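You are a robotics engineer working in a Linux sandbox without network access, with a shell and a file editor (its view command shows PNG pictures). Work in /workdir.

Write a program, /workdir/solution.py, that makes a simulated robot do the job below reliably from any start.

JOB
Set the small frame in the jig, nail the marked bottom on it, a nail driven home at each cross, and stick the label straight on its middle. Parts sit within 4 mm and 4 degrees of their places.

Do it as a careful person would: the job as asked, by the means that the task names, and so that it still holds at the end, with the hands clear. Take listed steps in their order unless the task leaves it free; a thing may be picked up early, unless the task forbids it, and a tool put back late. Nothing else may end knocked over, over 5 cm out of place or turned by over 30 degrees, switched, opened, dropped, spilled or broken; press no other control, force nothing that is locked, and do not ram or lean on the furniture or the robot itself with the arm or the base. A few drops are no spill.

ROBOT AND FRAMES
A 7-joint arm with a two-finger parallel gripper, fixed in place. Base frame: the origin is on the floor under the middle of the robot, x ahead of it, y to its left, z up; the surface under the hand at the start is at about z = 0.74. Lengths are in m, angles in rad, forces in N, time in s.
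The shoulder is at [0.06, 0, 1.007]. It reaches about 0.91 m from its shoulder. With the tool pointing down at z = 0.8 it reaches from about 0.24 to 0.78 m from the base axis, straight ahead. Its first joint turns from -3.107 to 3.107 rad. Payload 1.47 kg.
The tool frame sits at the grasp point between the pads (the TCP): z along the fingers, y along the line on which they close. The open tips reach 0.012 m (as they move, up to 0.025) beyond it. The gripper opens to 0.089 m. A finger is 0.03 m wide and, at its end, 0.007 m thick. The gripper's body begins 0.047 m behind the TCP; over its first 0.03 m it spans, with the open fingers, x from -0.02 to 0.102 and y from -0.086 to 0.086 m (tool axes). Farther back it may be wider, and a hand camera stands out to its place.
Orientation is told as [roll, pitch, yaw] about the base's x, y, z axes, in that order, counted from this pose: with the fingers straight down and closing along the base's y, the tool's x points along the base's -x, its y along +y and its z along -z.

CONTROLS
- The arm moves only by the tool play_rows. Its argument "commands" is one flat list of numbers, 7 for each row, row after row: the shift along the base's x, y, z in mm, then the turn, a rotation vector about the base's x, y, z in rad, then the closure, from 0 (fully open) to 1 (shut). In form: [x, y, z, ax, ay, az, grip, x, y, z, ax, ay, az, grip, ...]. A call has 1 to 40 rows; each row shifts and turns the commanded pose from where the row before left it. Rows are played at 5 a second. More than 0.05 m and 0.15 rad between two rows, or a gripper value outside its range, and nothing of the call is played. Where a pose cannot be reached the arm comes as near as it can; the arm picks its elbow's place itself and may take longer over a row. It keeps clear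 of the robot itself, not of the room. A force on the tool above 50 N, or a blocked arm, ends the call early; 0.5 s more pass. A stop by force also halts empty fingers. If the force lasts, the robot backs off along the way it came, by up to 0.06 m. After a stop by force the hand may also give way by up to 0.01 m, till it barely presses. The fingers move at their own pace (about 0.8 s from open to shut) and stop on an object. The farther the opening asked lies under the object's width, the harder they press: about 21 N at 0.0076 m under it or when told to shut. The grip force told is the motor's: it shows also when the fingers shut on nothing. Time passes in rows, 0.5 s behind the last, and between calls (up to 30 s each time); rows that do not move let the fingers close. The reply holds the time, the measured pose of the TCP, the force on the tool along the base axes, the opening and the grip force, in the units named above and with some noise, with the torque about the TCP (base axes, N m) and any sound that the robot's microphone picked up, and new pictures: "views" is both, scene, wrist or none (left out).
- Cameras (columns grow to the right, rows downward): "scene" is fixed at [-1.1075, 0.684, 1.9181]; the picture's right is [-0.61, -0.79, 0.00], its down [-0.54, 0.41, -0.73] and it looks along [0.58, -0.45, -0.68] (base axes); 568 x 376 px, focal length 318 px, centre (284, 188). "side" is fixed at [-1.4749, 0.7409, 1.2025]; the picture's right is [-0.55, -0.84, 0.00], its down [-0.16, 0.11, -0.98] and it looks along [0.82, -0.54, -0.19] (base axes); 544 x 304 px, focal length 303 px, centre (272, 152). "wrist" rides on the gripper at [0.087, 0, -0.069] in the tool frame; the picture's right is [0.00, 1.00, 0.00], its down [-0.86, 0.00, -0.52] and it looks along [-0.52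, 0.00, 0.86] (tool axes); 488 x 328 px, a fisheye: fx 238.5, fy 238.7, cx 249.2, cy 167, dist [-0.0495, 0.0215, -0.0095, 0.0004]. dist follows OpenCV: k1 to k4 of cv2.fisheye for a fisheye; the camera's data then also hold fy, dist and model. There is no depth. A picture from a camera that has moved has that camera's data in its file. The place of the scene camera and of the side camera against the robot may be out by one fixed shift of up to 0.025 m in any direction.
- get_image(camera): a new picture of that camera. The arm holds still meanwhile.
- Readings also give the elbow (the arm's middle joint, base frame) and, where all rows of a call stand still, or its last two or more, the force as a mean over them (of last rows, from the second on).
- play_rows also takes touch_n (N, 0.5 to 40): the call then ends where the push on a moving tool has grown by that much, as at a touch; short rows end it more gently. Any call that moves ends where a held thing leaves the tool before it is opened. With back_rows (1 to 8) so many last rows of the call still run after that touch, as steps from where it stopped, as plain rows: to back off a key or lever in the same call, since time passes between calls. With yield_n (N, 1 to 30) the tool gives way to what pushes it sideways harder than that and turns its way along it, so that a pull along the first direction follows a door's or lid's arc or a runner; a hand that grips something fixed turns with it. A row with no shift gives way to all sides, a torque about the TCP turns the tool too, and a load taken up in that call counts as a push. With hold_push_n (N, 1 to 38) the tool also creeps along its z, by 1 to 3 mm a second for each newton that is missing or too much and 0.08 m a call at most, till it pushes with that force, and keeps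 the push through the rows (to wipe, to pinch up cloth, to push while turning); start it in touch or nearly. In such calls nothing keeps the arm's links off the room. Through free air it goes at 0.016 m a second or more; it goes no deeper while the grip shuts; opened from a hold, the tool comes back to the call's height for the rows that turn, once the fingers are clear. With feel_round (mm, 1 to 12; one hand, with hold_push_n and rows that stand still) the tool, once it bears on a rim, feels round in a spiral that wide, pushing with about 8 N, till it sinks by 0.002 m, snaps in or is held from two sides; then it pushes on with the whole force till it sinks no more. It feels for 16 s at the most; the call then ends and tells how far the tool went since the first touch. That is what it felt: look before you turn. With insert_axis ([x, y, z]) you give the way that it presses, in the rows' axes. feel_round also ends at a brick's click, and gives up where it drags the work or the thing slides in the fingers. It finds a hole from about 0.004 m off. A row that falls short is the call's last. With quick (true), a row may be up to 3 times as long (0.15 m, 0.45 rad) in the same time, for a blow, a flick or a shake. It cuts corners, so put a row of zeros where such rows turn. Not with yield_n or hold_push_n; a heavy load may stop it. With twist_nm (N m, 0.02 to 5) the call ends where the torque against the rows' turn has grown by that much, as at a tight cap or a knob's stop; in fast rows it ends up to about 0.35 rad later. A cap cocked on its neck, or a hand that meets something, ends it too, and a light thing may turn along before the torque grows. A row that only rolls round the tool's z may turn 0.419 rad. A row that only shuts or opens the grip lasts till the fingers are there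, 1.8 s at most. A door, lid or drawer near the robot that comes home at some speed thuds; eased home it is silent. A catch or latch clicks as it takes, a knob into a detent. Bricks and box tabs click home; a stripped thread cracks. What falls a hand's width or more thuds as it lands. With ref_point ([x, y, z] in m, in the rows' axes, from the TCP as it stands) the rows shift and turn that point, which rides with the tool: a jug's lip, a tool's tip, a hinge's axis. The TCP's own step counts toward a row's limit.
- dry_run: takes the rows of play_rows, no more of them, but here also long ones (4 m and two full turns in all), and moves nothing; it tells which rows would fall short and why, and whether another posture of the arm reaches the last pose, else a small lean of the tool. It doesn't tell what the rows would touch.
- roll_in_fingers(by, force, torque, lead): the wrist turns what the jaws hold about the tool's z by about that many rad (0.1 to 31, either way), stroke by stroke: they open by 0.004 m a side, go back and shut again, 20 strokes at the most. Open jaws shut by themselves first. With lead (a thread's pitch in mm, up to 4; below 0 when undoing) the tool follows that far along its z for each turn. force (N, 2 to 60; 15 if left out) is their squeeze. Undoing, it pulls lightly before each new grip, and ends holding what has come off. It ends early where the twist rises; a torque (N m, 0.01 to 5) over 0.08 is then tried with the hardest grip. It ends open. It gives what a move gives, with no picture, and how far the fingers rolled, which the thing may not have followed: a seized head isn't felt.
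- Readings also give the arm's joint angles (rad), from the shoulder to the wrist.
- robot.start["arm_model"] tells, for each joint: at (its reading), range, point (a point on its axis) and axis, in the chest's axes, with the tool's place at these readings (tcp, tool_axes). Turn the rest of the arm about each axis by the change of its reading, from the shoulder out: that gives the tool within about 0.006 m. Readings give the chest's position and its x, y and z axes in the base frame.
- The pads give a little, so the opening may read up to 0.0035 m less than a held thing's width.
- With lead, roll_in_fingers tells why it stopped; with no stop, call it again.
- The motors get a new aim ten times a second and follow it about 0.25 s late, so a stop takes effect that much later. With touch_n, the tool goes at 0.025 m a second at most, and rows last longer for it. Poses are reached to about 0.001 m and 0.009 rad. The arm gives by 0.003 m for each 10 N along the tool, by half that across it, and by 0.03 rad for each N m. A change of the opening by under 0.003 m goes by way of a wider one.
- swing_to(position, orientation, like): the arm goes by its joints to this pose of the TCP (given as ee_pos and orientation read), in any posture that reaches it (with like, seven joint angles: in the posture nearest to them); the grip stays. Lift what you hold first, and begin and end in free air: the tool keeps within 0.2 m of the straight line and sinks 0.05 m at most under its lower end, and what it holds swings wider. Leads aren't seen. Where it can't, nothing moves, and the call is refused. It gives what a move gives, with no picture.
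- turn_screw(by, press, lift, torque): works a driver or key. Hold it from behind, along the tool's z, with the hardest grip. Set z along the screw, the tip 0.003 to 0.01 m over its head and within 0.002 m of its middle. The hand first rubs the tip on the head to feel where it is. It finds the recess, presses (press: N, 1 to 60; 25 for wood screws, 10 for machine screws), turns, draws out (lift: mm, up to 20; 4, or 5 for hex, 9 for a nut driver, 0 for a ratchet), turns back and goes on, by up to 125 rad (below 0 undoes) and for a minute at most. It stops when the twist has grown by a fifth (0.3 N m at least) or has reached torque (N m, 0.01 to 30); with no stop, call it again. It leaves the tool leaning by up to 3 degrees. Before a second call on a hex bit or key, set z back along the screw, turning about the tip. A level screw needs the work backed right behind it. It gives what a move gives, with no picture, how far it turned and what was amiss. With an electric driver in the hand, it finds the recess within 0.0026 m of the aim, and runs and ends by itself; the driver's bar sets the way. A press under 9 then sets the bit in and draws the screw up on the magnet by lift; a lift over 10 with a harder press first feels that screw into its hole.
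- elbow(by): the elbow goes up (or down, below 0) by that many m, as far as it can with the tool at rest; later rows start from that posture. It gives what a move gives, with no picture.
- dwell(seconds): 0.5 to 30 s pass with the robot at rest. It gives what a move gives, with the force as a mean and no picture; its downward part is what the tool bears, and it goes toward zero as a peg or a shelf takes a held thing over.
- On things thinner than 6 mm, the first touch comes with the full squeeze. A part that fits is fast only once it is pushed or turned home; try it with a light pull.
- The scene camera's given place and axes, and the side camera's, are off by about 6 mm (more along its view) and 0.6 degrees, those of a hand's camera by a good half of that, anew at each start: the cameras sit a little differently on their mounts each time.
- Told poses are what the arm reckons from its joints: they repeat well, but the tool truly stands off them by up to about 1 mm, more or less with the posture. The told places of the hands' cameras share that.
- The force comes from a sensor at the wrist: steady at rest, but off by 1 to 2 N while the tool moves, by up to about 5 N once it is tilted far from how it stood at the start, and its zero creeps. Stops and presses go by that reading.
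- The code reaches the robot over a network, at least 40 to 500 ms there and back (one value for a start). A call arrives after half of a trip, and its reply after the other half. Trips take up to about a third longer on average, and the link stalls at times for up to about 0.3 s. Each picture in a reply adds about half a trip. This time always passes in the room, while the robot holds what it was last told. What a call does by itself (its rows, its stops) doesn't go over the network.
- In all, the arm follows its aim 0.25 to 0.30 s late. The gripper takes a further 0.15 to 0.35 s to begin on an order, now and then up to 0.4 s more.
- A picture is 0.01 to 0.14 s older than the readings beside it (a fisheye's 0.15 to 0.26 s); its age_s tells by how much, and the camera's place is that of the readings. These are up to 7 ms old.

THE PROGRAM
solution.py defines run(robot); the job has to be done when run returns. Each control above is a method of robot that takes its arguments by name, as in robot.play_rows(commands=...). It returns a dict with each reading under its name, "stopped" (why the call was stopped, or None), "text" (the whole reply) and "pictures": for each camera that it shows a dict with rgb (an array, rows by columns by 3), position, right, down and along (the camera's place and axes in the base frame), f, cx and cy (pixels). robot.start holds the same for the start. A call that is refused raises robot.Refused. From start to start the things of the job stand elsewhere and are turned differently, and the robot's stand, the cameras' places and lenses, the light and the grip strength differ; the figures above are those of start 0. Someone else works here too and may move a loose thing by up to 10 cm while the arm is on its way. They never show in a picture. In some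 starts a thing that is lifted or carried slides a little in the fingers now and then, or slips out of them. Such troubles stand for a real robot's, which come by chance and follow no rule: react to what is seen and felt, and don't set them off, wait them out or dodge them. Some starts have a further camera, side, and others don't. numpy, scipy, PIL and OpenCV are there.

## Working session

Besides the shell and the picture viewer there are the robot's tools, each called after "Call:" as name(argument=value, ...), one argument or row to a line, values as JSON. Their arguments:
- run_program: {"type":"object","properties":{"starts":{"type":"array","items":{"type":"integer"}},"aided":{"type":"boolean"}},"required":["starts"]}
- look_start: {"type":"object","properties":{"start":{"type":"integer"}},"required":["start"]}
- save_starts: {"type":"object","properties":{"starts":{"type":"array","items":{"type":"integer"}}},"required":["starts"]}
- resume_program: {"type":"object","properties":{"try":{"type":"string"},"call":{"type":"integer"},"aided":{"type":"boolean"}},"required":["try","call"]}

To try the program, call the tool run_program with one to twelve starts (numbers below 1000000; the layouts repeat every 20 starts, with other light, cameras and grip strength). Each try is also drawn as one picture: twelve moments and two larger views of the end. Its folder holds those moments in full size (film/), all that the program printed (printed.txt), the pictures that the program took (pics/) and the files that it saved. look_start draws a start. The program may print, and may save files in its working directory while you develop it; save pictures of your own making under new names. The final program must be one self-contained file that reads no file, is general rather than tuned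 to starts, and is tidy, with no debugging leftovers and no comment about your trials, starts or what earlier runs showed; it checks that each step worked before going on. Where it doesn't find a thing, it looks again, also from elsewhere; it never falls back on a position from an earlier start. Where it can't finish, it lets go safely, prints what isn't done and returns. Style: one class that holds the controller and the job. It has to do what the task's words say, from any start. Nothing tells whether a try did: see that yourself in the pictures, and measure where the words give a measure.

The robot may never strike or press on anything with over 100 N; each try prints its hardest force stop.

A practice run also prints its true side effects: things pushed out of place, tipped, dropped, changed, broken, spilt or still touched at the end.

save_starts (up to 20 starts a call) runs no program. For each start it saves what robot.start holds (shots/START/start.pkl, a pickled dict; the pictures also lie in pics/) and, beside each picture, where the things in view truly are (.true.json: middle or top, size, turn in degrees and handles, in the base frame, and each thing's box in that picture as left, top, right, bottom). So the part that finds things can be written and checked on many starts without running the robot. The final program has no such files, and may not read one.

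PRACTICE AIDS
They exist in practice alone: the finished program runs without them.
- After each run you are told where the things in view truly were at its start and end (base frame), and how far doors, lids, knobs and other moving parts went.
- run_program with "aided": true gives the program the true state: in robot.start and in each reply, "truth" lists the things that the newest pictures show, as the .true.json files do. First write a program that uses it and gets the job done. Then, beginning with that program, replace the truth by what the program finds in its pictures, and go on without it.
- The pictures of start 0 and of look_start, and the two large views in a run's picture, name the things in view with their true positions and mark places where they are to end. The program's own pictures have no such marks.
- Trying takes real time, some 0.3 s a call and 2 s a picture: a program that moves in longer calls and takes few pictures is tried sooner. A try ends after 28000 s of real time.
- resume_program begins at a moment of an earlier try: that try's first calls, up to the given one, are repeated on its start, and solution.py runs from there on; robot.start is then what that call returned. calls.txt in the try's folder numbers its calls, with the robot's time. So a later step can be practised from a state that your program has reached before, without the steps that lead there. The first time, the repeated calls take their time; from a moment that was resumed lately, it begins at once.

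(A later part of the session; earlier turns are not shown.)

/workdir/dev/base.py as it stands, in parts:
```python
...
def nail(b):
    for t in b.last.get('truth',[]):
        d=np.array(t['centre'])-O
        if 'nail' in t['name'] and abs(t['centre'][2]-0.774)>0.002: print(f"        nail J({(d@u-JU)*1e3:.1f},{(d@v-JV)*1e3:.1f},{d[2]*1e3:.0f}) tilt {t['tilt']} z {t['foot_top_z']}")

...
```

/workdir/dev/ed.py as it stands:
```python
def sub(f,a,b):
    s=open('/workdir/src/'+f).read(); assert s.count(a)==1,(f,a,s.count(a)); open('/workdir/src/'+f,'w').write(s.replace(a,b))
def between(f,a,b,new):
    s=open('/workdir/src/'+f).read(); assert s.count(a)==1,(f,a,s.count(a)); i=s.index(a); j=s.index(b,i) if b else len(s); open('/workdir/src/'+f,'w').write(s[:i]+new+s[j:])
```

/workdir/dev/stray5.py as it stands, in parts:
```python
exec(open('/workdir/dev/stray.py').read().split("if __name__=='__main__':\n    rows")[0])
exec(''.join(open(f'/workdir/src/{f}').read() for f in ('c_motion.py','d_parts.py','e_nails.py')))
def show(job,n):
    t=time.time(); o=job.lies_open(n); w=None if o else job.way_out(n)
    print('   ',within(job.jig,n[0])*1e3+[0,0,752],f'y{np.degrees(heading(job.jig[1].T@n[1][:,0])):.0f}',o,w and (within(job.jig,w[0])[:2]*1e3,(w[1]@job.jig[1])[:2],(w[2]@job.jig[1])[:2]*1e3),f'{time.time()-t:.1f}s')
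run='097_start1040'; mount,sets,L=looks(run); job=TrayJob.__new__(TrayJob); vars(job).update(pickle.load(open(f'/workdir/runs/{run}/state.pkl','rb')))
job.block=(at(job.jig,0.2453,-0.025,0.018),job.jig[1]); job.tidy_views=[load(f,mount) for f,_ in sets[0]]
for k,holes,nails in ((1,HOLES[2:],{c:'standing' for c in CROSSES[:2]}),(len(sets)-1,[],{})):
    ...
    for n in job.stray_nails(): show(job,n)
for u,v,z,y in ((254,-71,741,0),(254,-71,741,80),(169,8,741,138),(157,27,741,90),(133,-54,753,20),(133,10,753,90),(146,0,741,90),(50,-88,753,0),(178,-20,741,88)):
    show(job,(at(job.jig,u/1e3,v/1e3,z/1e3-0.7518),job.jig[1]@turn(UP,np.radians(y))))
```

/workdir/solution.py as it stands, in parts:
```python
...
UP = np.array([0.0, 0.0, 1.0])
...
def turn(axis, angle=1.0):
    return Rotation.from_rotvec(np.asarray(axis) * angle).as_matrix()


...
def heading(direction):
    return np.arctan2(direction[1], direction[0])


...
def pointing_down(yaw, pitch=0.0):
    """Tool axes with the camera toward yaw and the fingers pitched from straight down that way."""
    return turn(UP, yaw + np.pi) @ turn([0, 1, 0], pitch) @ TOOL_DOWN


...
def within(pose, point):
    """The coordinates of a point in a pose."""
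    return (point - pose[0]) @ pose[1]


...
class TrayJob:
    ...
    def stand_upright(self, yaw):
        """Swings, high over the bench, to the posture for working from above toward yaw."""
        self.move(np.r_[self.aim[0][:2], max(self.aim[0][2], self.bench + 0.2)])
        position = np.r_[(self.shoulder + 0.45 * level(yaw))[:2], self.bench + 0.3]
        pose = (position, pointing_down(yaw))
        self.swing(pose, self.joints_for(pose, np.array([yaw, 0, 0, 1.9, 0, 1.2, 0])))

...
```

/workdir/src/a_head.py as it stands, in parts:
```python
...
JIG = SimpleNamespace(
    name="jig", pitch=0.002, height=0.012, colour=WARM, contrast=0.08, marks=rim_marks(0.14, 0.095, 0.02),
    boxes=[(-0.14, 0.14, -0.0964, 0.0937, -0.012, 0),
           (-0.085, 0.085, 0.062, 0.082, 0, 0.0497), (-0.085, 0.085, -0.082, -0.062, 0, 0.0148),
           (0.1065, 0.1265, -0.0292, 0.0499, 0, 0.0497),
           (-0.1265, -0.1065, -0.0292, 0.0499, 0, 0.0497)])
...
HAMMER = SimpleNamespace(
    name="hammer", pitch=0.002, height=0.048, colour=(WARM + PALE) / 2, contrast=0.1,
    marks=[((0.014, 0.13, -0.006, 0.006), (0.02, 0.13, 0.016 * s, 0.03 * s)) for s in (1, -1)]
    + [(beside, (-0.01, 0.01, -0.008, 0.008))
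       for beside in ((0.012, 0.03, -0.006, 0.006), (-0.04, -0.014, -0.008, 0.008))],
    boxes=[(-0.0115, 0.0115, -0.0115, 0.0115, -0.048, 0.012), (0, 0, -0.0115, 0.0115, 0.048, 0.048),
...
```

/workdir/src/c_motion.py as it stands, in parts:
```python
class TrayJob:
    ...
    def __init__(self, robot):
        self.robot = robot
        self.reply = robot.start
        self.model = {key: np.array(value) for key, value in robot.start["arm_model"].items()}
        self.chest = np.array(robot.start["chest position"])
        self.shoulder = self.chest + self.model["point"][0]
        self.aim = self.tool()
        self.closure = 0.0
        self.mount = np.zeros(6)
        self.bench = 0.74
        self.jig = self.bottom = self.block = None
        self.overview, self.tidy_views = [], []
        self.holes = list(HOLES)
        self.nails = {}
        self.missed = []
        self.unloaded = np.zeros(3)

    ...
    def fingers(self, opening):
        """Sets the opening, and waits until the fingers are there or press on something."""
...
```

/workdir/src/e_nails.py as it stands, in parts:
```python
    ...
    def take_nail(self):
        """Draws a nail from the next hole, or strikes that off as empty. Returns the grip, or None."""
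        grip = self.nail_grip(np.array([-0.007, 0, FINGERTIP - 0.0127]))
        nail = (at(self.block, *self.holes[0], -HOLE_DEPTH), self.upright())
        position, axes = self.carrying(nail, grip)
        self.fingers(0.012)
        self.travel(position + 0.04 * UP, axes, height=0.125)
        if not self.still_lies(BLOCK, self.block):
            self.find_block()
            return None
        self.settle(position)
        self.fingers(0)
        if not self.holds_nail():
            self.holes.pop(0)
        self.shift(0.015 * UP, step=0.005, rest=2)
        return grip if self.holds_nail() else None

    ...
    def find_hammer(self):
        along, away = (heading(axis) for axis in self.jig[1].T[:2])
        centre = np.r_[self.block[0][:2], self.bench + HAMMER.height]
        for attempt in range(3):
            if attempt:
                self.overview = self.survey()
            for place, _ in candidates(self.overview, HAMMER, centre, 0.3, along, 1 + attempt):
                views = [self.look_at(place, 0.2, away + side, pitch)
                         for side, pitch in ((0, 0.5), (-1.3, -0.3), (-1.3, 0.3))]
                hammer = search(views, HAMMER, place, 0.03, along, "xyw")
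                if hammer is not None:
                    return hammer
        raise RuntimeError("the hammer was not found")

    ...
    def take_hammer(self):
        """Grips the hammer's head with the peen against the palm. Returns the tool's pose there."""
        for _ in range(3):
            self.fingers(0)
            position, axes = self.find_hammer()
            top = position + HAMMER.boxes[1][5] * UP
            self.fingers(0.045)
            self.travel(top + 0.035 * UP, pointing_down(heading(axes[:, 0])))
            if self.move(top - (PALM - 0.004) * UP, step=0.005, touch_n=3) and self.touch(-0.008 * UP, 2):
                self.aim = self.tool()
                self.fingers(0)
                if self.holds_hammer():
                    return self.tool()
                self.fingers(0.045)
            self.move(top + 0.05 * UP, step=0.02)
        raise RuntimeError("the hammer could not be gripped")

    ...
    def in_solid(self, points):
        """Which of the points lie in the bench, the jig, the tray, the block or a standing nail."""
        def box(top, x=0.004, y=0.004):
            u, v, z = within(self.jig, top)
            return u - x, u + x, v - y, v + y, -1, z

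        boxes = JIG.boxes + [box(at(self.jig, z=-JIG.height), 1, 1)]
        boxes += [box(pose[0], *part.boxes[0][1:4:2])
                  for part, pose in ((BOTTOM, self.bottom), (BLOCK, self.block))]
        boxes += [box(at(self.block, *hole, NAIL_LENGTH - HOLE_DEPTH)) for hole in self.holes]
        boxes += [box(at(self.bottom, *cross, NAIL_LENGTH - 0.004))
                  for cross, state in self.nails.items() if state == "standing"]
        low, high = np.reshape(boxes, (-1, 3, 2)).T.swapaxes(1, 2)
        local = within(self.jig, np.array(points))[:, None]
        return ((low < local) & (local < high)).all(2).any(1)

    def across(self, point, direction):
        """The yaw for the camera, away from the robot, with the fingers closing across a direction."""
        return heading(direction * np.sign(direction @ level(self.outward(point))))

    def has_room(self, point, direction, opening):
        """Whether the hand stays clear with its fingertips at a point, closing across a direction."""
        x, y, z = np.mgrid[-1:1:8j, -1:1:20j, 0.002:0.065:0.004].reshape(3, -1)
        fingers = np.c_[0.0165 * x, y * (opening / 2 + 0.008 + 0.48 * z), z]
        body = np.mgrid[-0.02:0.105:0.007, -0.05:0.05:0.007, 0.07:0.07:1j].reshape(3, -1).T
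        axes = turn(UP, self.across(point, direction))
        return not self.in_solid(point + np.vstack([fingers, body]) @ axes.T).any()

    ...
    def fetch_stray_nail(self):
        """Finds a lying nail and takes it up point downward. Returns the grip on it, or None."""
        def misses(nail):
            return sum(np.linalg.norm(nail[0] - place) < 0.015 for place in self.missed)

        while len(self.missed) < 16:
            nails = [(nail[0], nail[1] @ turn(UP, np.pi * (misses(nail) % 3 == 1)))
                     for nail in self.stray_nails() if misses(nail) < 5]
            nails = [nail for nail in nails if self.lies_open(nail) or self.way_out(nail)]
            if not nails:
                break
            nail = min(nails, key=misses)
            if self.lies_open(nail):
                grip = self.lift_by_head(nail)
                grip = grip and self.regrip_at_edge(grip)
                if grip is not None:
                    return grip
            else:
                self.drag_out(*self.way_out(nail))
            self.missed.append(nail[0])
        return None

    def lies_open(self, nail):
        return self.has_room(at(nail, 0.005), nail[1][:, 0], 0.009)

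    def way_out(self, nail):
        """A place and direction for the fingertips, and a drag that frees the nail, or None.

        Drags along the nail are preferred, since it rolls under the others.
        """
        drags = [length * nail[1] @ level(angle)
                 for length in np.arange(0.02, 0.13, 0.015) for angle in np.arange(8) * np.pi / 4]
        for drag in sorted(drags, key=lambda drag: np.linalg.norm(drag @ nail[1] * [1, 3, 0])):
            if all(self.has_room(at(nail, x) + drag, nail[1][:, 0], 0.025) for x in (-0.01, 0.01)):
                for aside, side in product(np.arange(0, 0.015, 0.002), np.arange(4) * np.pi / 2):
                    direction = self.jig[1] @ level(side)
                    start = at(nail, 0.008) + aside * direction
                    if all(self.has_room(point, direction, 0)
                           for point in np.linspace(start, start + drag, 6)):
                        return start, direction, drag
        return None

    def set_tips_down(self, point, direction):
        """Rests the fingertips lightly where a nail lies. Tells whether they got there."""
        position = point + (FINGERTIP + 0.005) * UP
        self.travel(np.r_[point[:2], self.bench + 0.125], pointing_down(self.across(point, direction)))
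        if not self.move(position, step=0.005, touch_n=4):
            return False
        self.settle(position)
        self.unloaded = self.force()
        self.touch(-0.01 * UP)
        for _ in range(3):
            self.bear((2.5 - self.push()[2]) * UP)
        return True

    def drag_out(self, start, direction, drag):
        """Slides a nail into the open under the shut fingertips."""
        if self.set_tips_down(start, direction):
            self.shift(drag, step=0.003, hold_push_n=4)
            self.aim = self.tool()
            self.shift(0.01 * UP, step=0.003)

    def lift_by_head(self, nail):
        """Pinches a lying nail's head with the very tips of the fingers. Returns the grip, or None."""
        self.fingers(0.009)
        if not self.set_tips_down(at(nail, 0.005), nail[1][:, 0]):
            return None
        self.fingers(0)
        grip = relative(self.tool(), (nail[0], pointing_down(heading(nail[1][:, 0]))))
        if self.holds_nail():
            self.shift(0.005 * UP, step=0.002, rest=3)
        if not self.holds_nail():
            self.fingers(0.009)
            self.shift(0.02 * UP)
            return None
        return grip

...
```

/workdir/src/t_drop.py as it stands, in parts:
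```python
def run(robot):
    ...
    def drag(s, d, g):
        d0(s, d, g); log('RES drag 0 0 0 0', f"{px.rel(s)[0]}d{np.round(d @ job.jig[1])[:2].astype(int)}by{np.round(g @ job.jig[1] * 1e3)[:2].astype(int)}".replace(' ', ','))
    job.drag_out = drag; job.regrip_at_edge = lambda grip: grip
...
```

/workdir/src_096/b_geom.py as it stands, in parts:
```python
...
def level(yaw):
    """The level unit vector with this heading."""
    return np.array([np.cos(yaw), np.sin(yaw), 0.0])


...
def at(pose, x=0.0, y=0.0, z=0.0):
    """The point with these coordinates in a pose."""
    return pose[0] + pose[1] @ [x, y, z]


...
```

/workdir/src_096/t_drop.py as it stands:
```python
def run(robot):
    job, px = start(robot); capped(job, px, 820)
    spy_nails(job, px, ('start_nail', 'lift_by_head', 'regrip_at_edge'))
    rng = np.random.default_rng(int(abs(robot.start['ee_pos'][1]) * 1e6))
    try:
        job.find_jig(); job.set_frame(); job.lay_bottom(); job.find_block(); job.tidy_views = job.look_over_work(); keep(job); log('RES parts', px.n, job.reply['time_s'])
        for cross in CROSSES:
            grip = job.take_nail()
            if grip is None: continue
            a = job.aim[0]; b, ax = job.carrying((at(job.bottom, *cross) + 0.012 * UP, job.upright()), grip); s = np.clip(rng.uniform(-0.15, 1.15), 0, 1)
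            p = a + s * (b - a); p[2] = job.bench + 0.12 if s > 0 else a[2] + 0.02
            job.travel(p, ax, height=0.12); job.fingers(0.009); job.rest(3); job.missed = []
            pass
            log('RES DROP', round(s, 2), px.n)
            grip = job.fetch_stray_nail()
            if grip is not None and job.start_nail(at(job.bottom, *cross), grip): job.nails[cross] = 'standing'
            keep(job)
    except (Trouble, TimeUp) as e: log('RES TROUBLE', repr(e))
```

```bash
cd /workdir; python3 - <<'E'
exec(open('/workdir/dev/ed.py').read())
between('e_nails.py','    def way_out(self, nail):','    def set_tips_down(','''    def way_out(self, nail):
        """A place and direction for the fingertips, and a drag that frees the nail, or None.

        The tips draw it lengthwise from on top, or sweep it sideways from behind if there is room.
        """
        axis = nail[1][:, 0]
        courses = [nail[1] @ level(angle) for angle in np.arange(8) * np.pi / 4]
        drags = sorted(product(np.arange(0.02, 0.13, 0.015), courses),
                       key=lambda drag: drag[0] * (3 - 2 * (drag[1] @ axis) ** 2))
        for length, course in drags:
            if not all(self.has_room(at(nail, x) + length * course, axis, 0.02) for x in (-0.01, 0.01)):
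                continue
            ways = [(at(nail, 0.008), length), (nail[0] - 0.025 * course, length + 0.017)]
            if abs(course @ axis) < 0.9:
                ways.reverse()
            for (spot, far), aside, side in product(ways, np.arange(0, 0.015, 0.002), range(4)):
                direction = self.jig[1] @ level(side * np.pi / 2)
                path = spot + aside * direction + np.linspace(0, far, 6)[:, None] * course
                if all(self.has_room(point, direction, 0) for point in path):
                    return path[0], direction, far * course
        return None

''')
sub('e_nails.py','''        while len(self.missed) < 16:
''','''        self.hammer = self.find_hammer()
        for _ in range(10):
''')
sub('e_nails.py','''        """Which of the points lie in the bench, the jig, the tray, the block or a standing nail."""''','''        """Which of the points lie in the bench, or in the jig, the parts or the hammer on it."""''')
sub('e_nails.py','''        boxes = JIG.boxes + [box(at(self.jig, z=-JIG.height), 1, 1)]
''','''        boxes = JIG.boxes + [box(at(self.jig, z=-JIG.height), 1, 1)]
        boxes += [box(at(self.hammer, z=0.05), 0.015, 0.015), box(at(self.hammer, 0.08, 0, 0.01), 0.07, 0.02)]
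''')
sub('c_motion.py','self.jig = self.bottom = self.block = None','self.jig = self.bottom = self.block = self.hammer = None')
sub('e_nails.py','''        centre = np.r_[self.block[0][:2], self.bench + HAMMER.height]
        for attempt''','''        centre = np.r_[self.block[0][:2], self.bench + HAMMER.height]
        self.fingers(0)
        for attempt''')
sub('e_nails.py','''            self.fingers(0)
            position, axes = self.find_hammer()''','''            position, axes = self.find_hammer()''')
sub('e_nails.py','''"""Slides a nail into the open under the shut fingertips."""''','''"""Slides a nail into the open with the shut fingertips."""''')
E
sed -i 's|^job.block=|job.hammer=(at(job.jig,0.209,-0.1495,0.036),job.jig[1]); job.block=|; s|(178,-20,741,88))|(178,-20,741,88),(169,-29,741,111),(157,16,741,54),(176,-20,741,87),(160,-23,741,48),(162,-42,741,21),(166,-60,741,0),(250,-42,771,147))|' dev/stray5.py; python3 dev/stray5.py
```

```text
1
    [185.4  25.2 741.2] y6 False (array([193.3,  28. ]), array([-0.,  1.]), array([-2.1, 19.9])) 0.1s
17
    [ 84.2  73.7 753.2] y177 False None 1.6s
    [184.9  25.2 741.2] y6 False (array([192.8,  28. ]), array([-0.,  1.]), array([-2.1, 19.9])) 0.1s
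    [254.  -71.  741.2] y-0 False (array([262., -77.]), array([ 0., -1.]), array([80., -0.])) 0.0s
    [254.  -71.  741.2] y80 False (array([229.4, -76.7]), array([ 0., -1.]), array([ 95.5, -16.8])) 0.3s
    [169.    8.  741.2] y138 False (array([168.3, -17. ]), array([-1.,  0.]), array([ -5.9, 111.8])) 0.1s
    [157.   27.  741.2] y90 False (array([157.,  35.]), array([ 1., -0.]), array([24.7, 24.7])) 0.1s
    [133.  -54.  753.2] y20 False (array([140.5, -51.3]), array([-0.,  1.]), array([ 12. , -32.9])) 0.1s
    [133.   10.  753.2] y90 False (array([143.,  18.]), array([ 1., -0.]), array([-0., 80.])) 0.1s
    [146.   -0.  741.2] y90 False (array([158.,   8.]), array([ 1., -0.]), array([  0., 125.])) 0.1s
    [ 50.  -88.  753.2] y-0 False (array([  58., -100.]), array([ 0., -1.]), array([  0., -20.])) 0.1s
    [178.  -20.  741.2] y88 False (array([166.3, -12. ]), array([-1.,  0.]), array([ 2.3, 65. ])) 0.1s
    [169.  -29.  741.2] y111 False None 0.5s
    [157.   16.  741.2] y54 False (array([161.7,  22.5]), array([ 1., -0.]), array([29.4, 40.5])) 0.0s
    [176.  -20.  741.2] y87 False (array([166.4, -12. ]), array([-1.,  0.]), array([ 3.4, 64.9])) 0.1s
    [160.  -23.  741.2] y48 False None 0.2s
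    [162.  -42.  741.2] y21 False None 0.2s
    [166.  -60.  741.2] y-0 False None 0.3s
    [250.  -42.  771.2] y147 True None 0.0s
```

```bash
cd /workdir; python3 - <<'E'
exec(open('/workdir/dev/ed.py').read())
sub('e_nails.py','''courses = [nail[1] @ level(angle) for angle in np.arange(8) * np.pi / 4]''','''courses = [axis, -axis] + [self.jig[1] @ level(angle) for angle in np.arange(8) * np.pi / 4]''')
sub('e_nails.py','np.arange(0.02, 0.13, 0.015), courses','np.arange(0.02, 0.16, 0.015), courses')
E
python3 dev/stray5.py
```

```text
1
    [185.4  25.2 741.2] y6 False (array([193.3,  28. ]), array([-0.,  1.]), array([-14.1,  14.1])) 0.1s
17
    [ 84.2  73.7 753.2] y177 False None 2.6s
    [184.9  25.2 741.2] y6 False (array([192.8,  28. ]), array([-0.,  1.]), array([-14.1,  14.1])) 0.1s
    [254.  -71.  741.2] y-0 False (array([262., -77.]), array([ 0., -1.]), array([80., -0.])) 0.1s
    [254.  -71.  741.2] y80 False (array([255.4, -77.1]), array([ 0., -1.]), array([-24.7, -24.7])) 0.1s
    [169.    8.  741.2] y138 False (array([163.1,  17.4]), array([-0.,  1.]), array([46., 46.])) 0.2s
    [157.   27.  741.2] y90 False (array([157.,  35.]), array([ 1., -0.]), array([24.7, 24.7])) 0.1s
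    [133.  -54.  753.2] y20 False (array([140.5, -51.3]), array([-0.,  1.]), array([ 14.1, -14.1])) 0.1s
    [133.   10.  753.2] y90 False (array([143.,  18.]), array([ 1., -0.]), array([-0., 80.])) 0.1s
    [146.   -0.  741.2] y90 False (array([158.,   8.]), array([ 1., -0.]), array([ -0., 125.])) 0.1s
    [ 50.  -88.  753.2] y-0 False (array([  58., -100.]), array([ 0., -1.]), array([  0., -20.])) 0.1s
    [178.  -20.  741.2] y88 False (array([166.3, -12. ]), array([-1.,  0.]), array([ 2.3, 65. ])) 0.1s
    [169.  -29.  741.2] y111 False (array([166.1, -21.5]), array([ 1., -0.]), array([ -0., 125.])) 0.1s
    [157.   16.  741.2] y54 False (array([161.7,  22.5]), array([ 1., -0.]), array([29.4, 40.5])) 0.0s
    [176.  -20.  741.2] y87 False (array([166.4, -12. ]), array([-1.,  0.]), array([ 3.4, 64.9])) 0.1s
    [160.  -23.  741.2] y48 False (array([160., -48.]), array([ 1., -0.]), array([ -0., 157.])) 0.9s
    [162.  -42.  741.2] y21 False (array([162., -67.]), array([ 1., -0.]), array([ -0., 172.])) 0.5s
    [166.  -60.  741.2] y-0 False (array([160., -35.]), array([-1.,  0.]), array([   0., -172.])) 0.7s
    [250.  -42.  771.2] y147 True None 0.0s
```

```bash
cd /workdir; python3 - <<'E'
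exec(open('/workdir/dev/ed.py').read())
between('e_nails.py','    def way_out(self, nail):','    def set_tips_down(','''    def way_out(self, nail):
        """A place and yaw for the fingertips, and a drag that frees the nail, or None.

        The tips draw it lengthwise from on top, or sweep it sideways from behind if there is room.
        """
        axis = nail[1][:, 0]
        compass = [self.jig[1] @ level(angle) for angle in np.arange(8) * np.pi / 4]
        drags = sorted(product(np.arange(0.02, 0.19, 0.015), [axis, -axis] + compass),
                       key=lambda drag: drag[0] * (3 - 2 * (drag[1] @ axis) ** 2))
        for length, course in drags:
            goal = (nail[0] + length * course, nail[1])
            if abs(within(self.jig, goal[0])[1]) > 0.13 or not self.lies_open(goal, (-0.01, 0.01), 0.02):
                continue
            ways = [(at(nail, 0.008), length), (nail[0] - 0.025 * course, length + 0.017)]
            if abs(course @ axis) < 0.9:
                ways.reverse()
            for (spot, far), aside, side in product(ways, np.arange(0, 0.015, 0.002), compass[::2]):
                path = spot + aside * side + np.linspace(0, far, 8)[:, None] * course
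                yaw = self.across(spot, side)
                if all(self.has_room(point, yaw, 0) for point in path):
                    return path[0], yaw, far * course
        return None

''')
between('e_nails.py','    def lies_open(self, nail):','    def way_out(','''    def lies_open(self, nail, spots=(0.005,), opening=0.009):
        """Whether there is room to pinch a lying nail at these spots along it."""
        yaw = self.across(nail[0], nail[1][:, 0])
        return all(self.has_room(at(nail, x), yaw, opening) for x in spots)

''')
sub('e_nails.py','''    def has_room(self, point, direction, opening):
        """Whether the hand stays clear with its fingertips at a point, closing across a direction."""''','''    def has_room(self, point, yaw, opening):
        """Whether the hand stays clear with its fingertips at a point and its camera toward yaw."""''')
sub('e_nails.py','''        axes = turn(UP, self.across(point, direction))
        return not self.in_solid(point + np.vstack([fingers, body]) @ axes.T).any()''','''        return not self.in_solid(point + np.vstack([fingers, body]) @ turn(UP, yaw).T).any()''')
sub('e_nails.py','def set_tips_down(self, point, direction):','def set_tips_down(self, point, yaw):')
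sub('e_nails.py','pointing_down(self.across(point, direction)))','pointing_down(yaw))')
sub('e_nails.py','''    def drag_out(self, start, direction, drag):''','''    def drag_out(self, start, yaw, drag):''')
sub('e_nails.py','if self.set_tips_down(start, direction):','if self.set_tips_down(start, yaw):')
sub('e_nails.py','self.set_tips_down(at(nail, 0.005), nail[1][:, 0])','self.set_tips_down(at(nail, 0.005), self.across(nail[0], nail[1][:, 0]))')
sub('t_drop.py','d{np.round(d @ job.jig[1])[:2].astype(int)}','d{np.degrees(d - heading(job.jig[1][:, 0])):.0f}')
E
sed -i 's|(w\[1\]@job.jig\[1\])\[:2\]|round(np.degrees(w[1]-heading(job.jig[1][:,0])))|' dev/stray5.py; python3 dev/stray5.py; bash build.sh; awk 'length>110' solution.py; wc -l solution.py
```

```text
1
    [185.4  25.2 741.2] y6 False (array([193.3,  28. ]), 90, array([-14.1,  14.1])) 0.1s
17
    [ 84.2  73.7 753.2] y177 False None 1.6s
    [184.9  25.2 741.2] y6 False (array([192.8,  28. ]), 90, array([-14.1,  14.1])) 0.1s
    [254.  -71.  741.2] y-0 False (array([262., -77.]), 90, array([80., -0.])) 0.1s
    [254.  -71.  741.2] y80 False (array([255.4, -77.1]), 90, array([-24.7, -24.7])) 0.1s
    [169.    8.  741.2] y138 False (array([163.1,  21.4]), 90, array([46., 46.])) 0.2s
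    [157.   27.  741.2] y90 False (array([157.,  35.]), 180, array([24.7, 24.7])) 0.1s
    [133.  -54.  753.2] y20 False (array([140.5, -51.3]), 90, array([ 14.1, -14.1])) 0.1s
    [133.   10.  753.2] y90 False (array([143.,  18.]), 180, array([-0., 80.])) 0.1s
    [146.   -0.  741.2] y90 False (array([158.,   8.]), 180, array([ -0., 125.])) 0.1s
    [ 50.  -88.  753.2] y-0 False (array([  58., -100.]), 90, array([  0., -20.])) 0.1s
    [178.  -20.  741.2] y88 False (array([166.3, -12. ]), 0, array([ 2.3, 65. ])) 0.1s
    [169.  -29.  741.2] y111 False (array([166.1, -21.5]), 0, array([ -0., 125.])) 0.1s
    [157.   16.  741.2] y54 False (array([161.7,  22.5]), 180, array([29.4, 40.5])) 0.0s
    [176.  -20.  741.2] y87 False (array([166.4, -12. ]), 0, array([ 3.4, 64.9])) 0.1s
    [160.  -23.  741.2] y48 False (array([160., -48.]), 180, array([ -0., 157.])) 1.1s
    [162.  -42.  741.2] y21 False (array([162., -67.]), 0, array([ -0., 172.])) 0.6s
    [166.  -60.  741.2] y-0 False (array([168., -60.]), 0, array([ -0., 185.])) 0.9s
    [250.  -42.  771.2] y147 True None 0.0s
undefined: []
1300 solution.py
```

Call:
run_program(
  starts=[2000,2001,2002,2003,2004,2005,2006,2007,2008,2009,2010,2011],
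)

```text
start 2000: the program ran to its end; ended at 1378 s after 826 calls; force stops 0; side effects: none; picture: runs/101_start2000/film.png
truly, at the start (base frame, m): small frame middle [0.034, 0.636, 0.763], turned -62.0 degrees; marked bottom middle [0.154, 0.748, 0.788], turned -45.0 degrees; paper label middle [0.655, 0.373, 0.816], turned -27.0 degrees; peen hammer middle [0.436, 0.17, 0.788], turned -45.0 degrees
truly, at the end (base frame, m): small frame middle [0.324, 0.493, 0.775], turned -45.0 degrees; marked bottom middle [0.325, 0.493, 0.801], turned -45.0 degrees; paper label middle [0.325, 0.494, 0.804], turned -45.0 degrees; peen hammer middle [0.435, 0.169, 0.788], turned -45.0 degrees; leaflet middle [0.48, 0.782, 0.873], turned -48.0 degrees; label feeder middle [0.679, 0.42, 0.777], turned -27.0 degrees
The tray is nailed and labelled.

start 2001: the program ran to its end; ended at 1374 s after 828 calls; force stops 0; side effects: none; picture: runs/101_start2001/film.png
truly, at the start (base frame, m): small frame middle [0.13, 0.555, 0.763], turned 138.0 degrees; marked bottom middle [0.26, 0.713, 0.788], turned -45.0 degrees; paper label middle [0.773, 0.341, 0.816], turned -23.0 degrees; peen hammer middle [0.542, 0.134, 0.788], turned -45.0 degrees
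truly, at the end (base frame, m): small frame middle [0.43, 0.458, 0.775], turned 135.0 degrees; marked bottom middle [0.431, 0.457, 0.801], turned -45.0 degrees; paper label middle [0.431, 0.458, 0.804], turned -45.0 degrees; peen hammer middle [0.543, 0.134, 0.788], turned -46.0 degrees; leaflet middle [0.522, 0.746, 0.873], turned -53.0 degrees
The tray is nailed and labelled.

start 2002: the program ran to its end; ended at 1244 s after 877 calls; force stops 0; side effects: none; picture: runs/101_start2002/film.png
truly, at the start (base frame, m): small frame middle [0.076, 0.488, 0.763], turned 152.0 degrees; marked bottom middle [0.19, 0.642, 0.788], turned -45.0 degrees; paper label middle [0.666, 0.262, 0.816], turned -32.0 degrees; peen hammer middle [0.471, 0.063, 0.788], turned -45.0 degrees; label feeder middle [0.694, 0.307, 0.777], turned -32.0 degrees
truly, at the end (base frame, m): small frame middle [0.359, 0.387, 0.775], turned 135.0 degrees; marked bottom middle [0.36, 0.387, 0.801], turned -45.0 degrees; paper label middle [0.361, 0.387, 0.804], turned -45.0 degrees; leaflet middle [0.528, 0.607, 0.873], turned -52.0 degrees; peen hammer middle [0.471, 0.063, 0.788], turned -45.0 degrees; label feeder middle [0.694, 0.307, 0.777], turned -32.0 degrees
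The tray is nailed and labelled.

start 2003: the program ran to its end; ended at 1388 s after 855 calls; force stops 0; side effects: none; picture: runs/101_start2003/film.png
truly, at the start (base frame, m): small frame middle [0.139, 0.549, 0.763], turned 133.0 degrees; marked bottom middle [0.26, 0.642, 0.788], turned -45.0 degrees; paper label middle [0.736, 0.224, 0.816], turned -37.0 degrees; peen hammer middle [0.542, 0.063, 0.788], turned -45.0 degrees; leaflet middle [0.558, 0.621, 0.873], turned -47.0 degrees
truly, at the end (base frame, m): small frame middle [0.43, 0.387, 0.775], turned 135.0 degrees; marked bottom middle [0.431, 0.387, 0.801], turned -45.0 degrees; paper label middle [0.432, 0.386, 0.804], turned -45.0 degrees; leaflet middle [0.558, 0.621, 0.873], turned -47.0 degrees; peen hammer middle [0.542, 0.063, 0.788], turned -45.0 degrees; label feeder middle [0.768, 0.266, 0.777], turned -37.0 degrees
The tray is nailed and labelled.

start 2004: the program ran to its end; ended at 319 s after 184 calls; force stops 0; side effects: none; picture: runs/101_start2004/film.png
truly, at the start (base frame, m): small frame middle [0.164, 0.59, 0.763], turned -37.0 degrees; marked bottom middle [0.296, 0.677, 0.788], turned -45.0 degrees; paper label middle [0.731, 0.302, 0.816], turned -61.0 degrees
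truly, at the end (base frame, m): small frame middle [0.466, 0.423, 0.775], turned -45.0 degrees; marked bottom middle [0.466, 0.423, 0.801], turned -45.0 degrees; wire nail middle [0.478, 0.464, 0.805], turned 15.0 degrees; paper label middle [0.731, 0.302, 0.816], turned -61.0 degrees; leaflet middle [0.65, 0.673, 0.873], turned -51.0 degrees; peen hammer middle [0.577, 0.099, 0.788], turned -45.0 degrees; label feeder middle [0.778, 0.327, 0.777], turned -61.0 degrees
Stopped: the arm does not reach where it has to go. Not done: nail the bottom on, stick the label on.

start 2005: the program ran to its end; ended at 1477 s after 806 calls; force stops 0; side effects: none; picture: runs/101_start2005/film.png
truly, at the start (base frame, m): small frame middle [0.042, 0.583, 0.763], turned 126.0 degrees; marked bottom middle [0.19, 0.713, 0.788], turned -45.0 degrees; paper label middle [0.673, 0.287, 0.816], turned -31.0 degrees; peen hammer middle [0.471, 0.134, 0.788], turned -45.0 degrees; leaflet middle [0.568, 0.667, 0.873], turned -46.0 degrees
truly, at the end (base frame, m): small frame middle [0.359, 0.458, 0.775], turned 135.0 degrees; marked bottom middle [0.36, 0.457, 0.801], turned -45.0 degrees; paper label middle [0.361, 0.456, 0.804], turned -45.0 degrees; peen hammer middle [0.472, 0.134, 0.788], turned -45.0 degrees; leaflet middle [0.568, 0.667, 0.873], turned -46.0 degrees; label feeder middle [0.7, 0.332, 0.777], turned -31.0 degrees
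The tray is nailed and labelled.

start 2006: the program ran to its end; ended at 1228 s after 786 calls; force stops 0; side effects: none; picture: runs/101_start2006/film.png
truly, at the start (base frame, m): small frame middle [0.12, 0.494, 0.763], turned -46.0 degrees; marked bottom middle [0.225, 0.607, 0.788], turned -45.0 degrees; paper label middle [0.693, 0.254, 0.816], turned -40.0 degrees; peen hammer middle [0.506, 0.028, 0.788], turned -45.0 degrees; leaflet middle [0.558, 0.565, 0.873], turned -44.0 degrees
truly, at the end (base frame, m): small frame middle [0.395, 0.351, 0.775], turned -45.0 degrees; marked bottom middle [0.395, 0.351, 0.801], turned -45.0 degrees; paper label middle [0.396, 0.351, 0.804], turned -45.0 degrees; leaflet middle [0.558, 0.565, 0.873], turned -44.0 degrees; peen hammer middle [0.506, 0.028, 0.788], turned -45.0 degrees; label feeder middle [0.727, 0.294, 0.777], turned -41.0 degrees
The tray is nailed and labelled.

start 2007: the program ran to its end; ended at 1669 s after 1147 calls; force stops 0; side effects: none; picture: runs/101_start2007/film.png
truly, at the start (base frame, m): small frame middle [0.088, 0.655, 0.763], turned 138.0 degrees; marked bottom middle [0.26, 0.713, 0.788], turned -45.0 degrees; paper label middle [0.698, 0.315, 0.816], turned -78.0 degrees; peen hammer middle [0.542, 0.134, 0.788], turned -45.0 degrees
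truly, at the end (base frame, m): small frame middle [0.43, 0.458, 0.775], turned 135.0 degrees; marked bottom middle [0.429, 0.459, 0.801], turned -45.0 degrees; paper label middle [0.698, 0.315, 0.816], turned -78.0 degrees; peen hammer middle [0.542, 0.134, 0.788], turned -45.0 degrees; leaflet middle [0.583, 0.72, 0.873], turned -57.0 degrees
Stopped: not every cross has a nail driven home. Not done: nail the bottom on, stick the label on.

start 2008: the program ran to its end; ended at 1200 s after 817 calls; force stops 0; side effects: none; picture: runs/101_start2008/film.png
truly, at the start (base frame, m): small frame middle [0.408, 0.472, 0.763], turned -72.0 degrees; marked bottom middle [0.588, 0.42, 0.788], turned -90.0 degrees; paper label middle [0.6, -0.155, 0.816], turned -101.0 degrees; peen hammer middle [0.378, -0.188, 0.788], turned -90.0 degrees; label feeder middle [0.652, -0.165, 0.777], turned -101.0 degrees
truly, at the end (base frame, m): small frame middle [0.528, 0.119, 0.775], turned -90.0 degrees; marked bottom middle [0.528, 0.12, 0.801], turned -90.0 degrees; paper label middle [0.528, 0.12, 0.804], turned -90.0 degrees; peen hammer middle [0.378, -0.188, 0.788], turned -90.0 degrees; leaflet middle [0.806, 0.239, 0.873], turned -86.0 degrees; label feeder middle [0.652, -0.165, 0.777], turned -101.0 degrees
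The tray is nailed and labelled.

start 2009: the program ran to its end; ended at 1179 s after 836 calls; force stops 0; side effects: none; picture: runs/101_start2009/film.png
truly, at the start (base frame, m): small frame middle [0.357, 0.413, 0.763], turned 80.0 degrees; marked bottom middle [0.538, 0.37, 0.788], turned -90.0 degrees; paper label middle [0.542, -0.237, 0.816], turned -76.0 degrees; peen hammer middle [0.328, -0.238, 0.788], turned -90.0 degrees; label feeder middle [0.593, -0.224, 0.777], turned -76.0 degrees; leaflet middle [0.753, 0.108, 0.873], turned -95.0 degrees
truly, at the end (base frame, m): small frame middle [0.478, 0.069, 0.775], turned 90.0 degrees; marked bottom middle [0.478, 0.07, 0.801], turned -90.0 degrees; paper label middle [0.493, 0.071, 0.804], turned -90.0 degrees; leaflet middle [0.753, 0.108, 0.873], turned -95.0 degrees; peen hammer middle [0.327, -0.237, 0.788], turned -90.0 degrees; label feeder middle [0.592, -0.224, 0.777], turned -76.0 degrees
Stopped: the label does not sit straight on the middle. Not done: stick the label on.

start 2010: the program ran to its end; ended at 1251 s after 867 calls; force stops 0; side effects: none; picture: runs/101_start2010/film.png
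truly, at the start (base frame, m): small frame middle [0.067, 0.519, 0.763], turned -46.0 degrees; marked bottom middle [0.19, 0.642, 0.788], turned -45.0 degrees; paper label middle [0.668, 0.294, 0.816], turned -50.0 degrees; peen hammer middle [0.471, 0.063, 0.788], turned -45.0 degrees; leaflet middle [0.563, 0.608, 0.873], turned -46.0 degrees; label feeder middle [0.708, 0.329, 0.777], turned -50.0 degrees
truly, at the end (base frame, m): small frame middle [0.359, 0.388, 0.775], turned -45.0 degrees; marked bottom middle [0.359, 0.386, 0.801], turned -45.0 degrees; paper label middle [0.668, 0.294, 0.816], turned -50.0 degrees; peen hammer middle [0.471, 0.061, 0.788], turned -45.0 degrees; leaflet middle [0.563, 0.608, 0.873], turned -46.0 degrees
Stopped: not every cross has a nail driven home. Not done: nail the bottom on, stick the label on.

start 2011: the program ran to its end; ended at 1464 s after 915 calls; force stops 0; side effects: none; picture: runs/101_start2011/film.png
truly, at the start (base frame, m): small frame middle [0.352, 0.428, 0.763], turned 68.0 degrees; marked bottom middle [0.538, 0.42, 0.788], turned -90.0 degrees; paper label middle [0.599, -0.175, 0.816], turned -117.0 degrees; peen hammer middle [0.328, -0.188, 0.788], turned -90.0 degrees
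truly, at the end (base frame, m): small frame middle [0.477, 0.119, 0.775], turned 90.0 degrees; marked bottom middle [0.478, 0.119, 0.801], turned -90.0 degrees; paper label middle [0.478, 0.121, 0.804], turned -90.0 degrees; leaflet middle [0.741, 0.219, 0.873], turned -85.0 degrees; peen hammer middle [0.328, -0.188, 0.788], turned -91.0 degrees; label feeder middle [0.645, -0.199, 0.777], turned -117.0 degrees
The tray is nailed and labelled.
```

```bash
cd /workdir; ls runs/101_start2004; tail -32 runs/101_start2004/calls.txt | cut -c1-260; ls runs/101_start2007/pics | tr '\n' ' '
```

```text
calls.txt
film
film.png
pics
printed.txt
solution.py
153 267.9 s get_image
154 269.7 s play_rows
155 271.2 s play_rows
156 272.3 s play_rows
157 274.2 s play_rows
158 277.2 s play_rows
159 278.6 s play_rows
160 279.5 s play_rows
161 280.6 s play_rows
162 284.6 s play_rows
163 284.8 s get_image
164 288.6 s play_rows
165 288.7 s get_image
166 291.3 s play_rows
167 291.5 s get_image
168 292.6 s play_rows
169 293.7 s play_rows
170 297.2 s play_rows
171 297.3 s get_image
172 299.5 s play_rows
173 299.7 s get_image
174 302.0 s play_rows
175 302.3 s get_image
176 307.5 s play_rows
177 308.6 s play_rows
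178 311.3 s play_rows
179 313.2 s play_rows
180 314.5 s play_rows
181 315.4 s play_rows
182 316.8 s play_rows
183 317.9 s play_rows
184 319.0 s play_rows
000_scene.json 000_scene.png 000_side.json 000_side.png 000_wrist.json 000_wrist.png 007_wrist.json 007_wrist.png 010_wrist.json 010_wrist.png 012_wrist.json 012_wrist.png 015_wrist.json 015_wrist.png 017_wrist.json 017_wrist.png 020_wrist.json 020_wrist.png 022_wrist.json 022_wrist.png 025_wrist.json 025_wrist.png 027_wrist.json 027_wrist.png 030_wrist.json 030_wrist.png 032_wrist.json 032_wrist.png 035_wrist.json 035_wrist.png 037_wrist.json 037_wrist.png 043_wrist.json 043_wrist.png 050_wrist.json 050_wrist.png 076_wrist.json 076_wrist.png 079_wrist.json 079_wrist.png 081_wrist.json 081_wrist.png 084_wrist.json 084_wrist.png 092_wrist.json 092_wrist.png 1042_wrist.json 1042_wrist.png 1044_wrist.json 1044_wrist.png 1046_wrist.json 1046_wrist.png 1050_wrist.json 1050_wrist.png 1052_wrist.json 1052_wrist.png 1054_wrist.json 1054_wrist.png 1073_wrist.json 1073_wrist.png 1076_wrist.json 1076_wrist.png 1078_wrist.json 1078_wrist.png 1097_wrist.json 1097_wrist.png 1099_wrist.json 1099_wrist.png 1101_wrist.json 1101_wrist.png 1120_wrist.json 1120_wrist.png 1122_wrist.json 1122_wrist.png 1124_wrist.json 1124_wrist.png 1144_wrist.json 1144_wrist.png 1146_wrist.json 1146_wrist.png 1148_wrist.json 1148_wrist.png 1167_wrist.json 1167_wrist.png 1169_wrist.json 1169_wrist.png 1171_wrist.json 1171_wrist.png 118_wrist.json 118_wrist.png 1191_wrist.json 1191_wrist.png 1193_wrist.json 1193_wrist.png 1195_wrist.json 1195_wrist.png 1199_wrist.json 1199_wrist.png 1201_wrist.json 1201_wrist.png 1203_wrist.json 1203_wrist.png 1207_wrist.json 1207_wrist.png 1209_wrist.json 1209_wrist.png 120_wrist.json 120_wrist.png 1211_wrist.json 1211_wrist.png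 136_wrist.json 136_wrist.png 138_wrist.json 138_wrist.png 141_wrist.json 141_wrist.png 143_wrist.json 143_wrist.png 145_wrist.json 145_wrist.png 148_wrist.json 148_wrist.png 152_wrist.json 152_wrist.png 154_wrist.json 154_wrist.png 156_wrist.json 156_wrist.png 161_wrist.json 161_wrist.png 208_wrist.json 208_wrist.png 257_wrist.json 257_wrist.png 311_wrist.json 311_wrist.png 313_wrist.json 313_wrist.png 316_wrist.json 316_wrist.png 320_wrist.json 320_wrist.png 322_wrist.json 322_wrist.png 324_wrist.json 324_wrist.png 402_wrist.json 402_wrist.png 411_wrist.json 411_wrist.png 413_wrist.json 413_wrist.png 415_wrist.json 415_wrist.png 419_wrist.json 419_wrist.png 421_wrist.json 421_wrist.png 423_wrist.json 423_wrist.png 428_wrist.json 428_wrist.png 501_wrist.json 501_wrist.png 570_wrist.json 570_wrist.png 618_wrist.json 618_wrist.png 620_wrist.json 620_wrist.png 622_wrist.json 622_wrist.png 891_wrist.json 891_wrist.png 893_wrist.json 893_wrist.png 896_wrist.json 896_wrist.png 900_wrist.json 900_wrist.png 902_wrist.json 902_wrist.png 904_wrist.json 904_wrist.png 975_wrist.json 975_wrist.png 977_wrist.json 977_wrist.png 979_wrist.json 979_wrist.png 
```

View /workdir/runs/101_start2007/film.png

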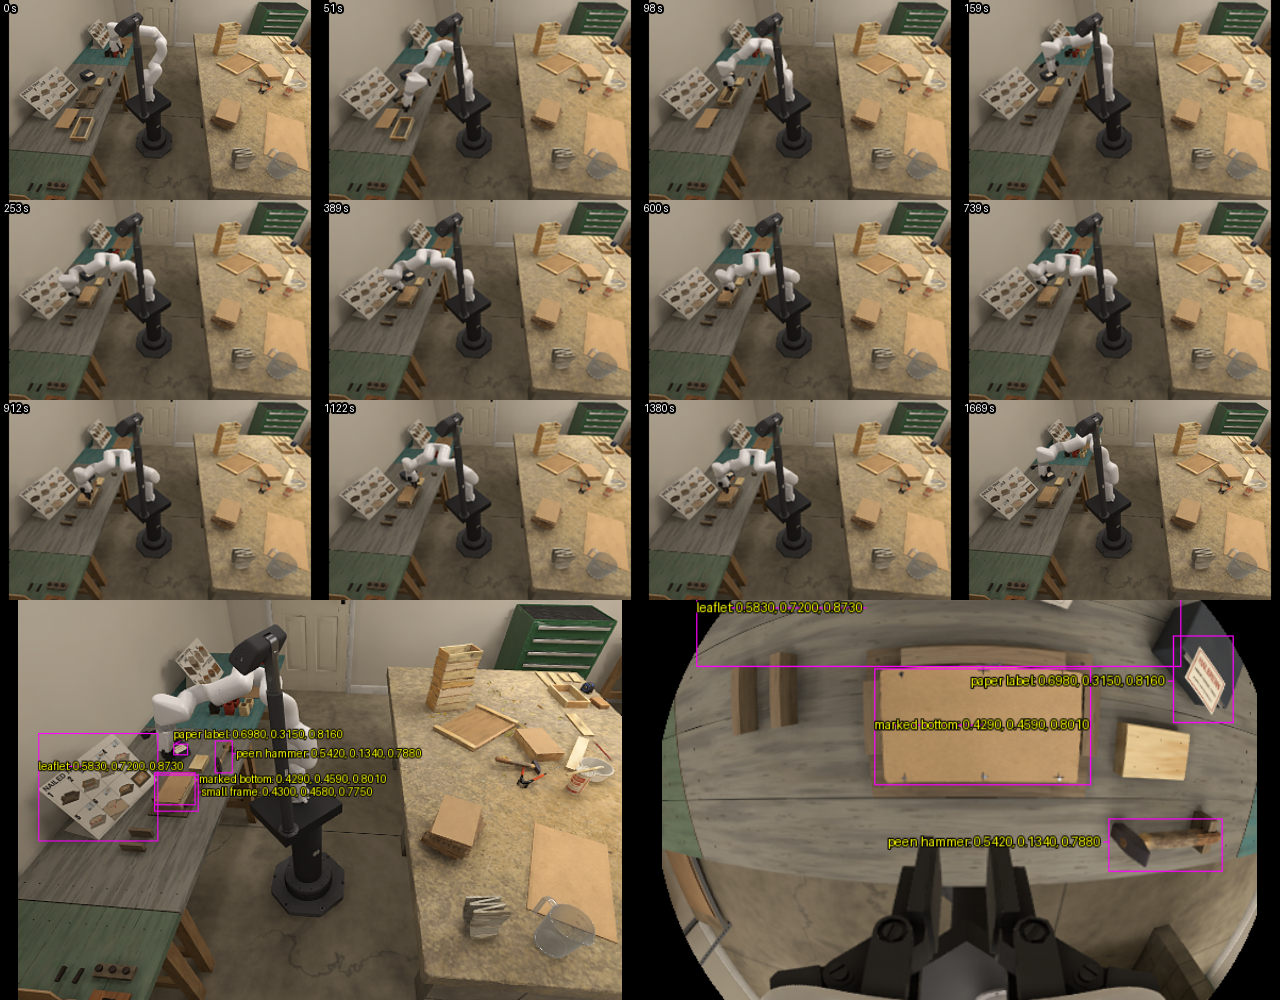

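```bash
cd /workdir; cat > dev/m2.py <<'E'
import sys,cv2,numpy as np
def get(a):
    r,n=a.split(':'); im=cv2.imread(f'/workdir/runs/{r}/pics/{int(n):03d}_wrist.png')[20:270,64:424]; im=cv2.resize(im,None,fx=1.5,fy=1.5,interpolation=cv2.INTER_CUBIC); cv2.putText(im,a[-9:],(5,18),0,0.55,(0,255,255),1); return im
run=None; ims=[]
for a in sys.argv[1:]:
    if ':' in a: run=a.split(':')[0]
    else: a=f'{run}:{a}'
    ims.append(get(a))
while len(ims)%3: ims.append(ims[0]*0)
cv2.imwrite('/workdir/dev/o.png',np.vstack([np.hstack(ims[i:i+3]) for i in range(0,len(ims),3)]))
E
python3 dev/m2.py 101_start2007:320 322 324 419 421 423 1207 1209 1211; ls runs/101_start2010/pics | grep wrist.png | sed 's/_wrist.png//' | sort -n | tr '\n' ' '; echo;  ls runs/101_start2004/pics | grep wrist.png | sed 's/_wrist.png//' | sort -n | tr '\n' ' '; echo; ls runs/101_start2009/pics | grep wrist.png | sed 's/_wrist.png//' | sort -n | tr '\n' ' '
```

```text
000 007 010 012 015 017 020 022 025 027 030 032 035 040 049 051 056 063 089 092 094 096 105 130 132 148 150 153 155 157 160 164 166 168 173 227 281 336 393 405 407 409 413 415 417 437 439 441 446 454 456 458 462 464 467 471 526 528 530 534 536 538 543 545 547 784 786 788 792 794 796 815 817 819 824 826 828 832 834 836 840 842 844 848 850 852 856 859 861 865 867 869 873 875 877 881 883 885 905 907 909 913 915 917 921 923 925 
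000 007 010 012 015 017 020 022 025 027 030 032 035 040 047 073 075 078 080 089 114 116 133 135 137 139 142 144 149 151 153 158 167 169 171 175 178 180 185 196 198 200 204 206 209 
000 007 010 012 015 017 020 022 025 027 030 032 035 040 049 051 056 063 088 091 093 096 104 129 131 147 149 152 154 156 158 163 165 167 172 224 279 331 389 440 491 494 496 787 789 795 797 801 891 893 
```

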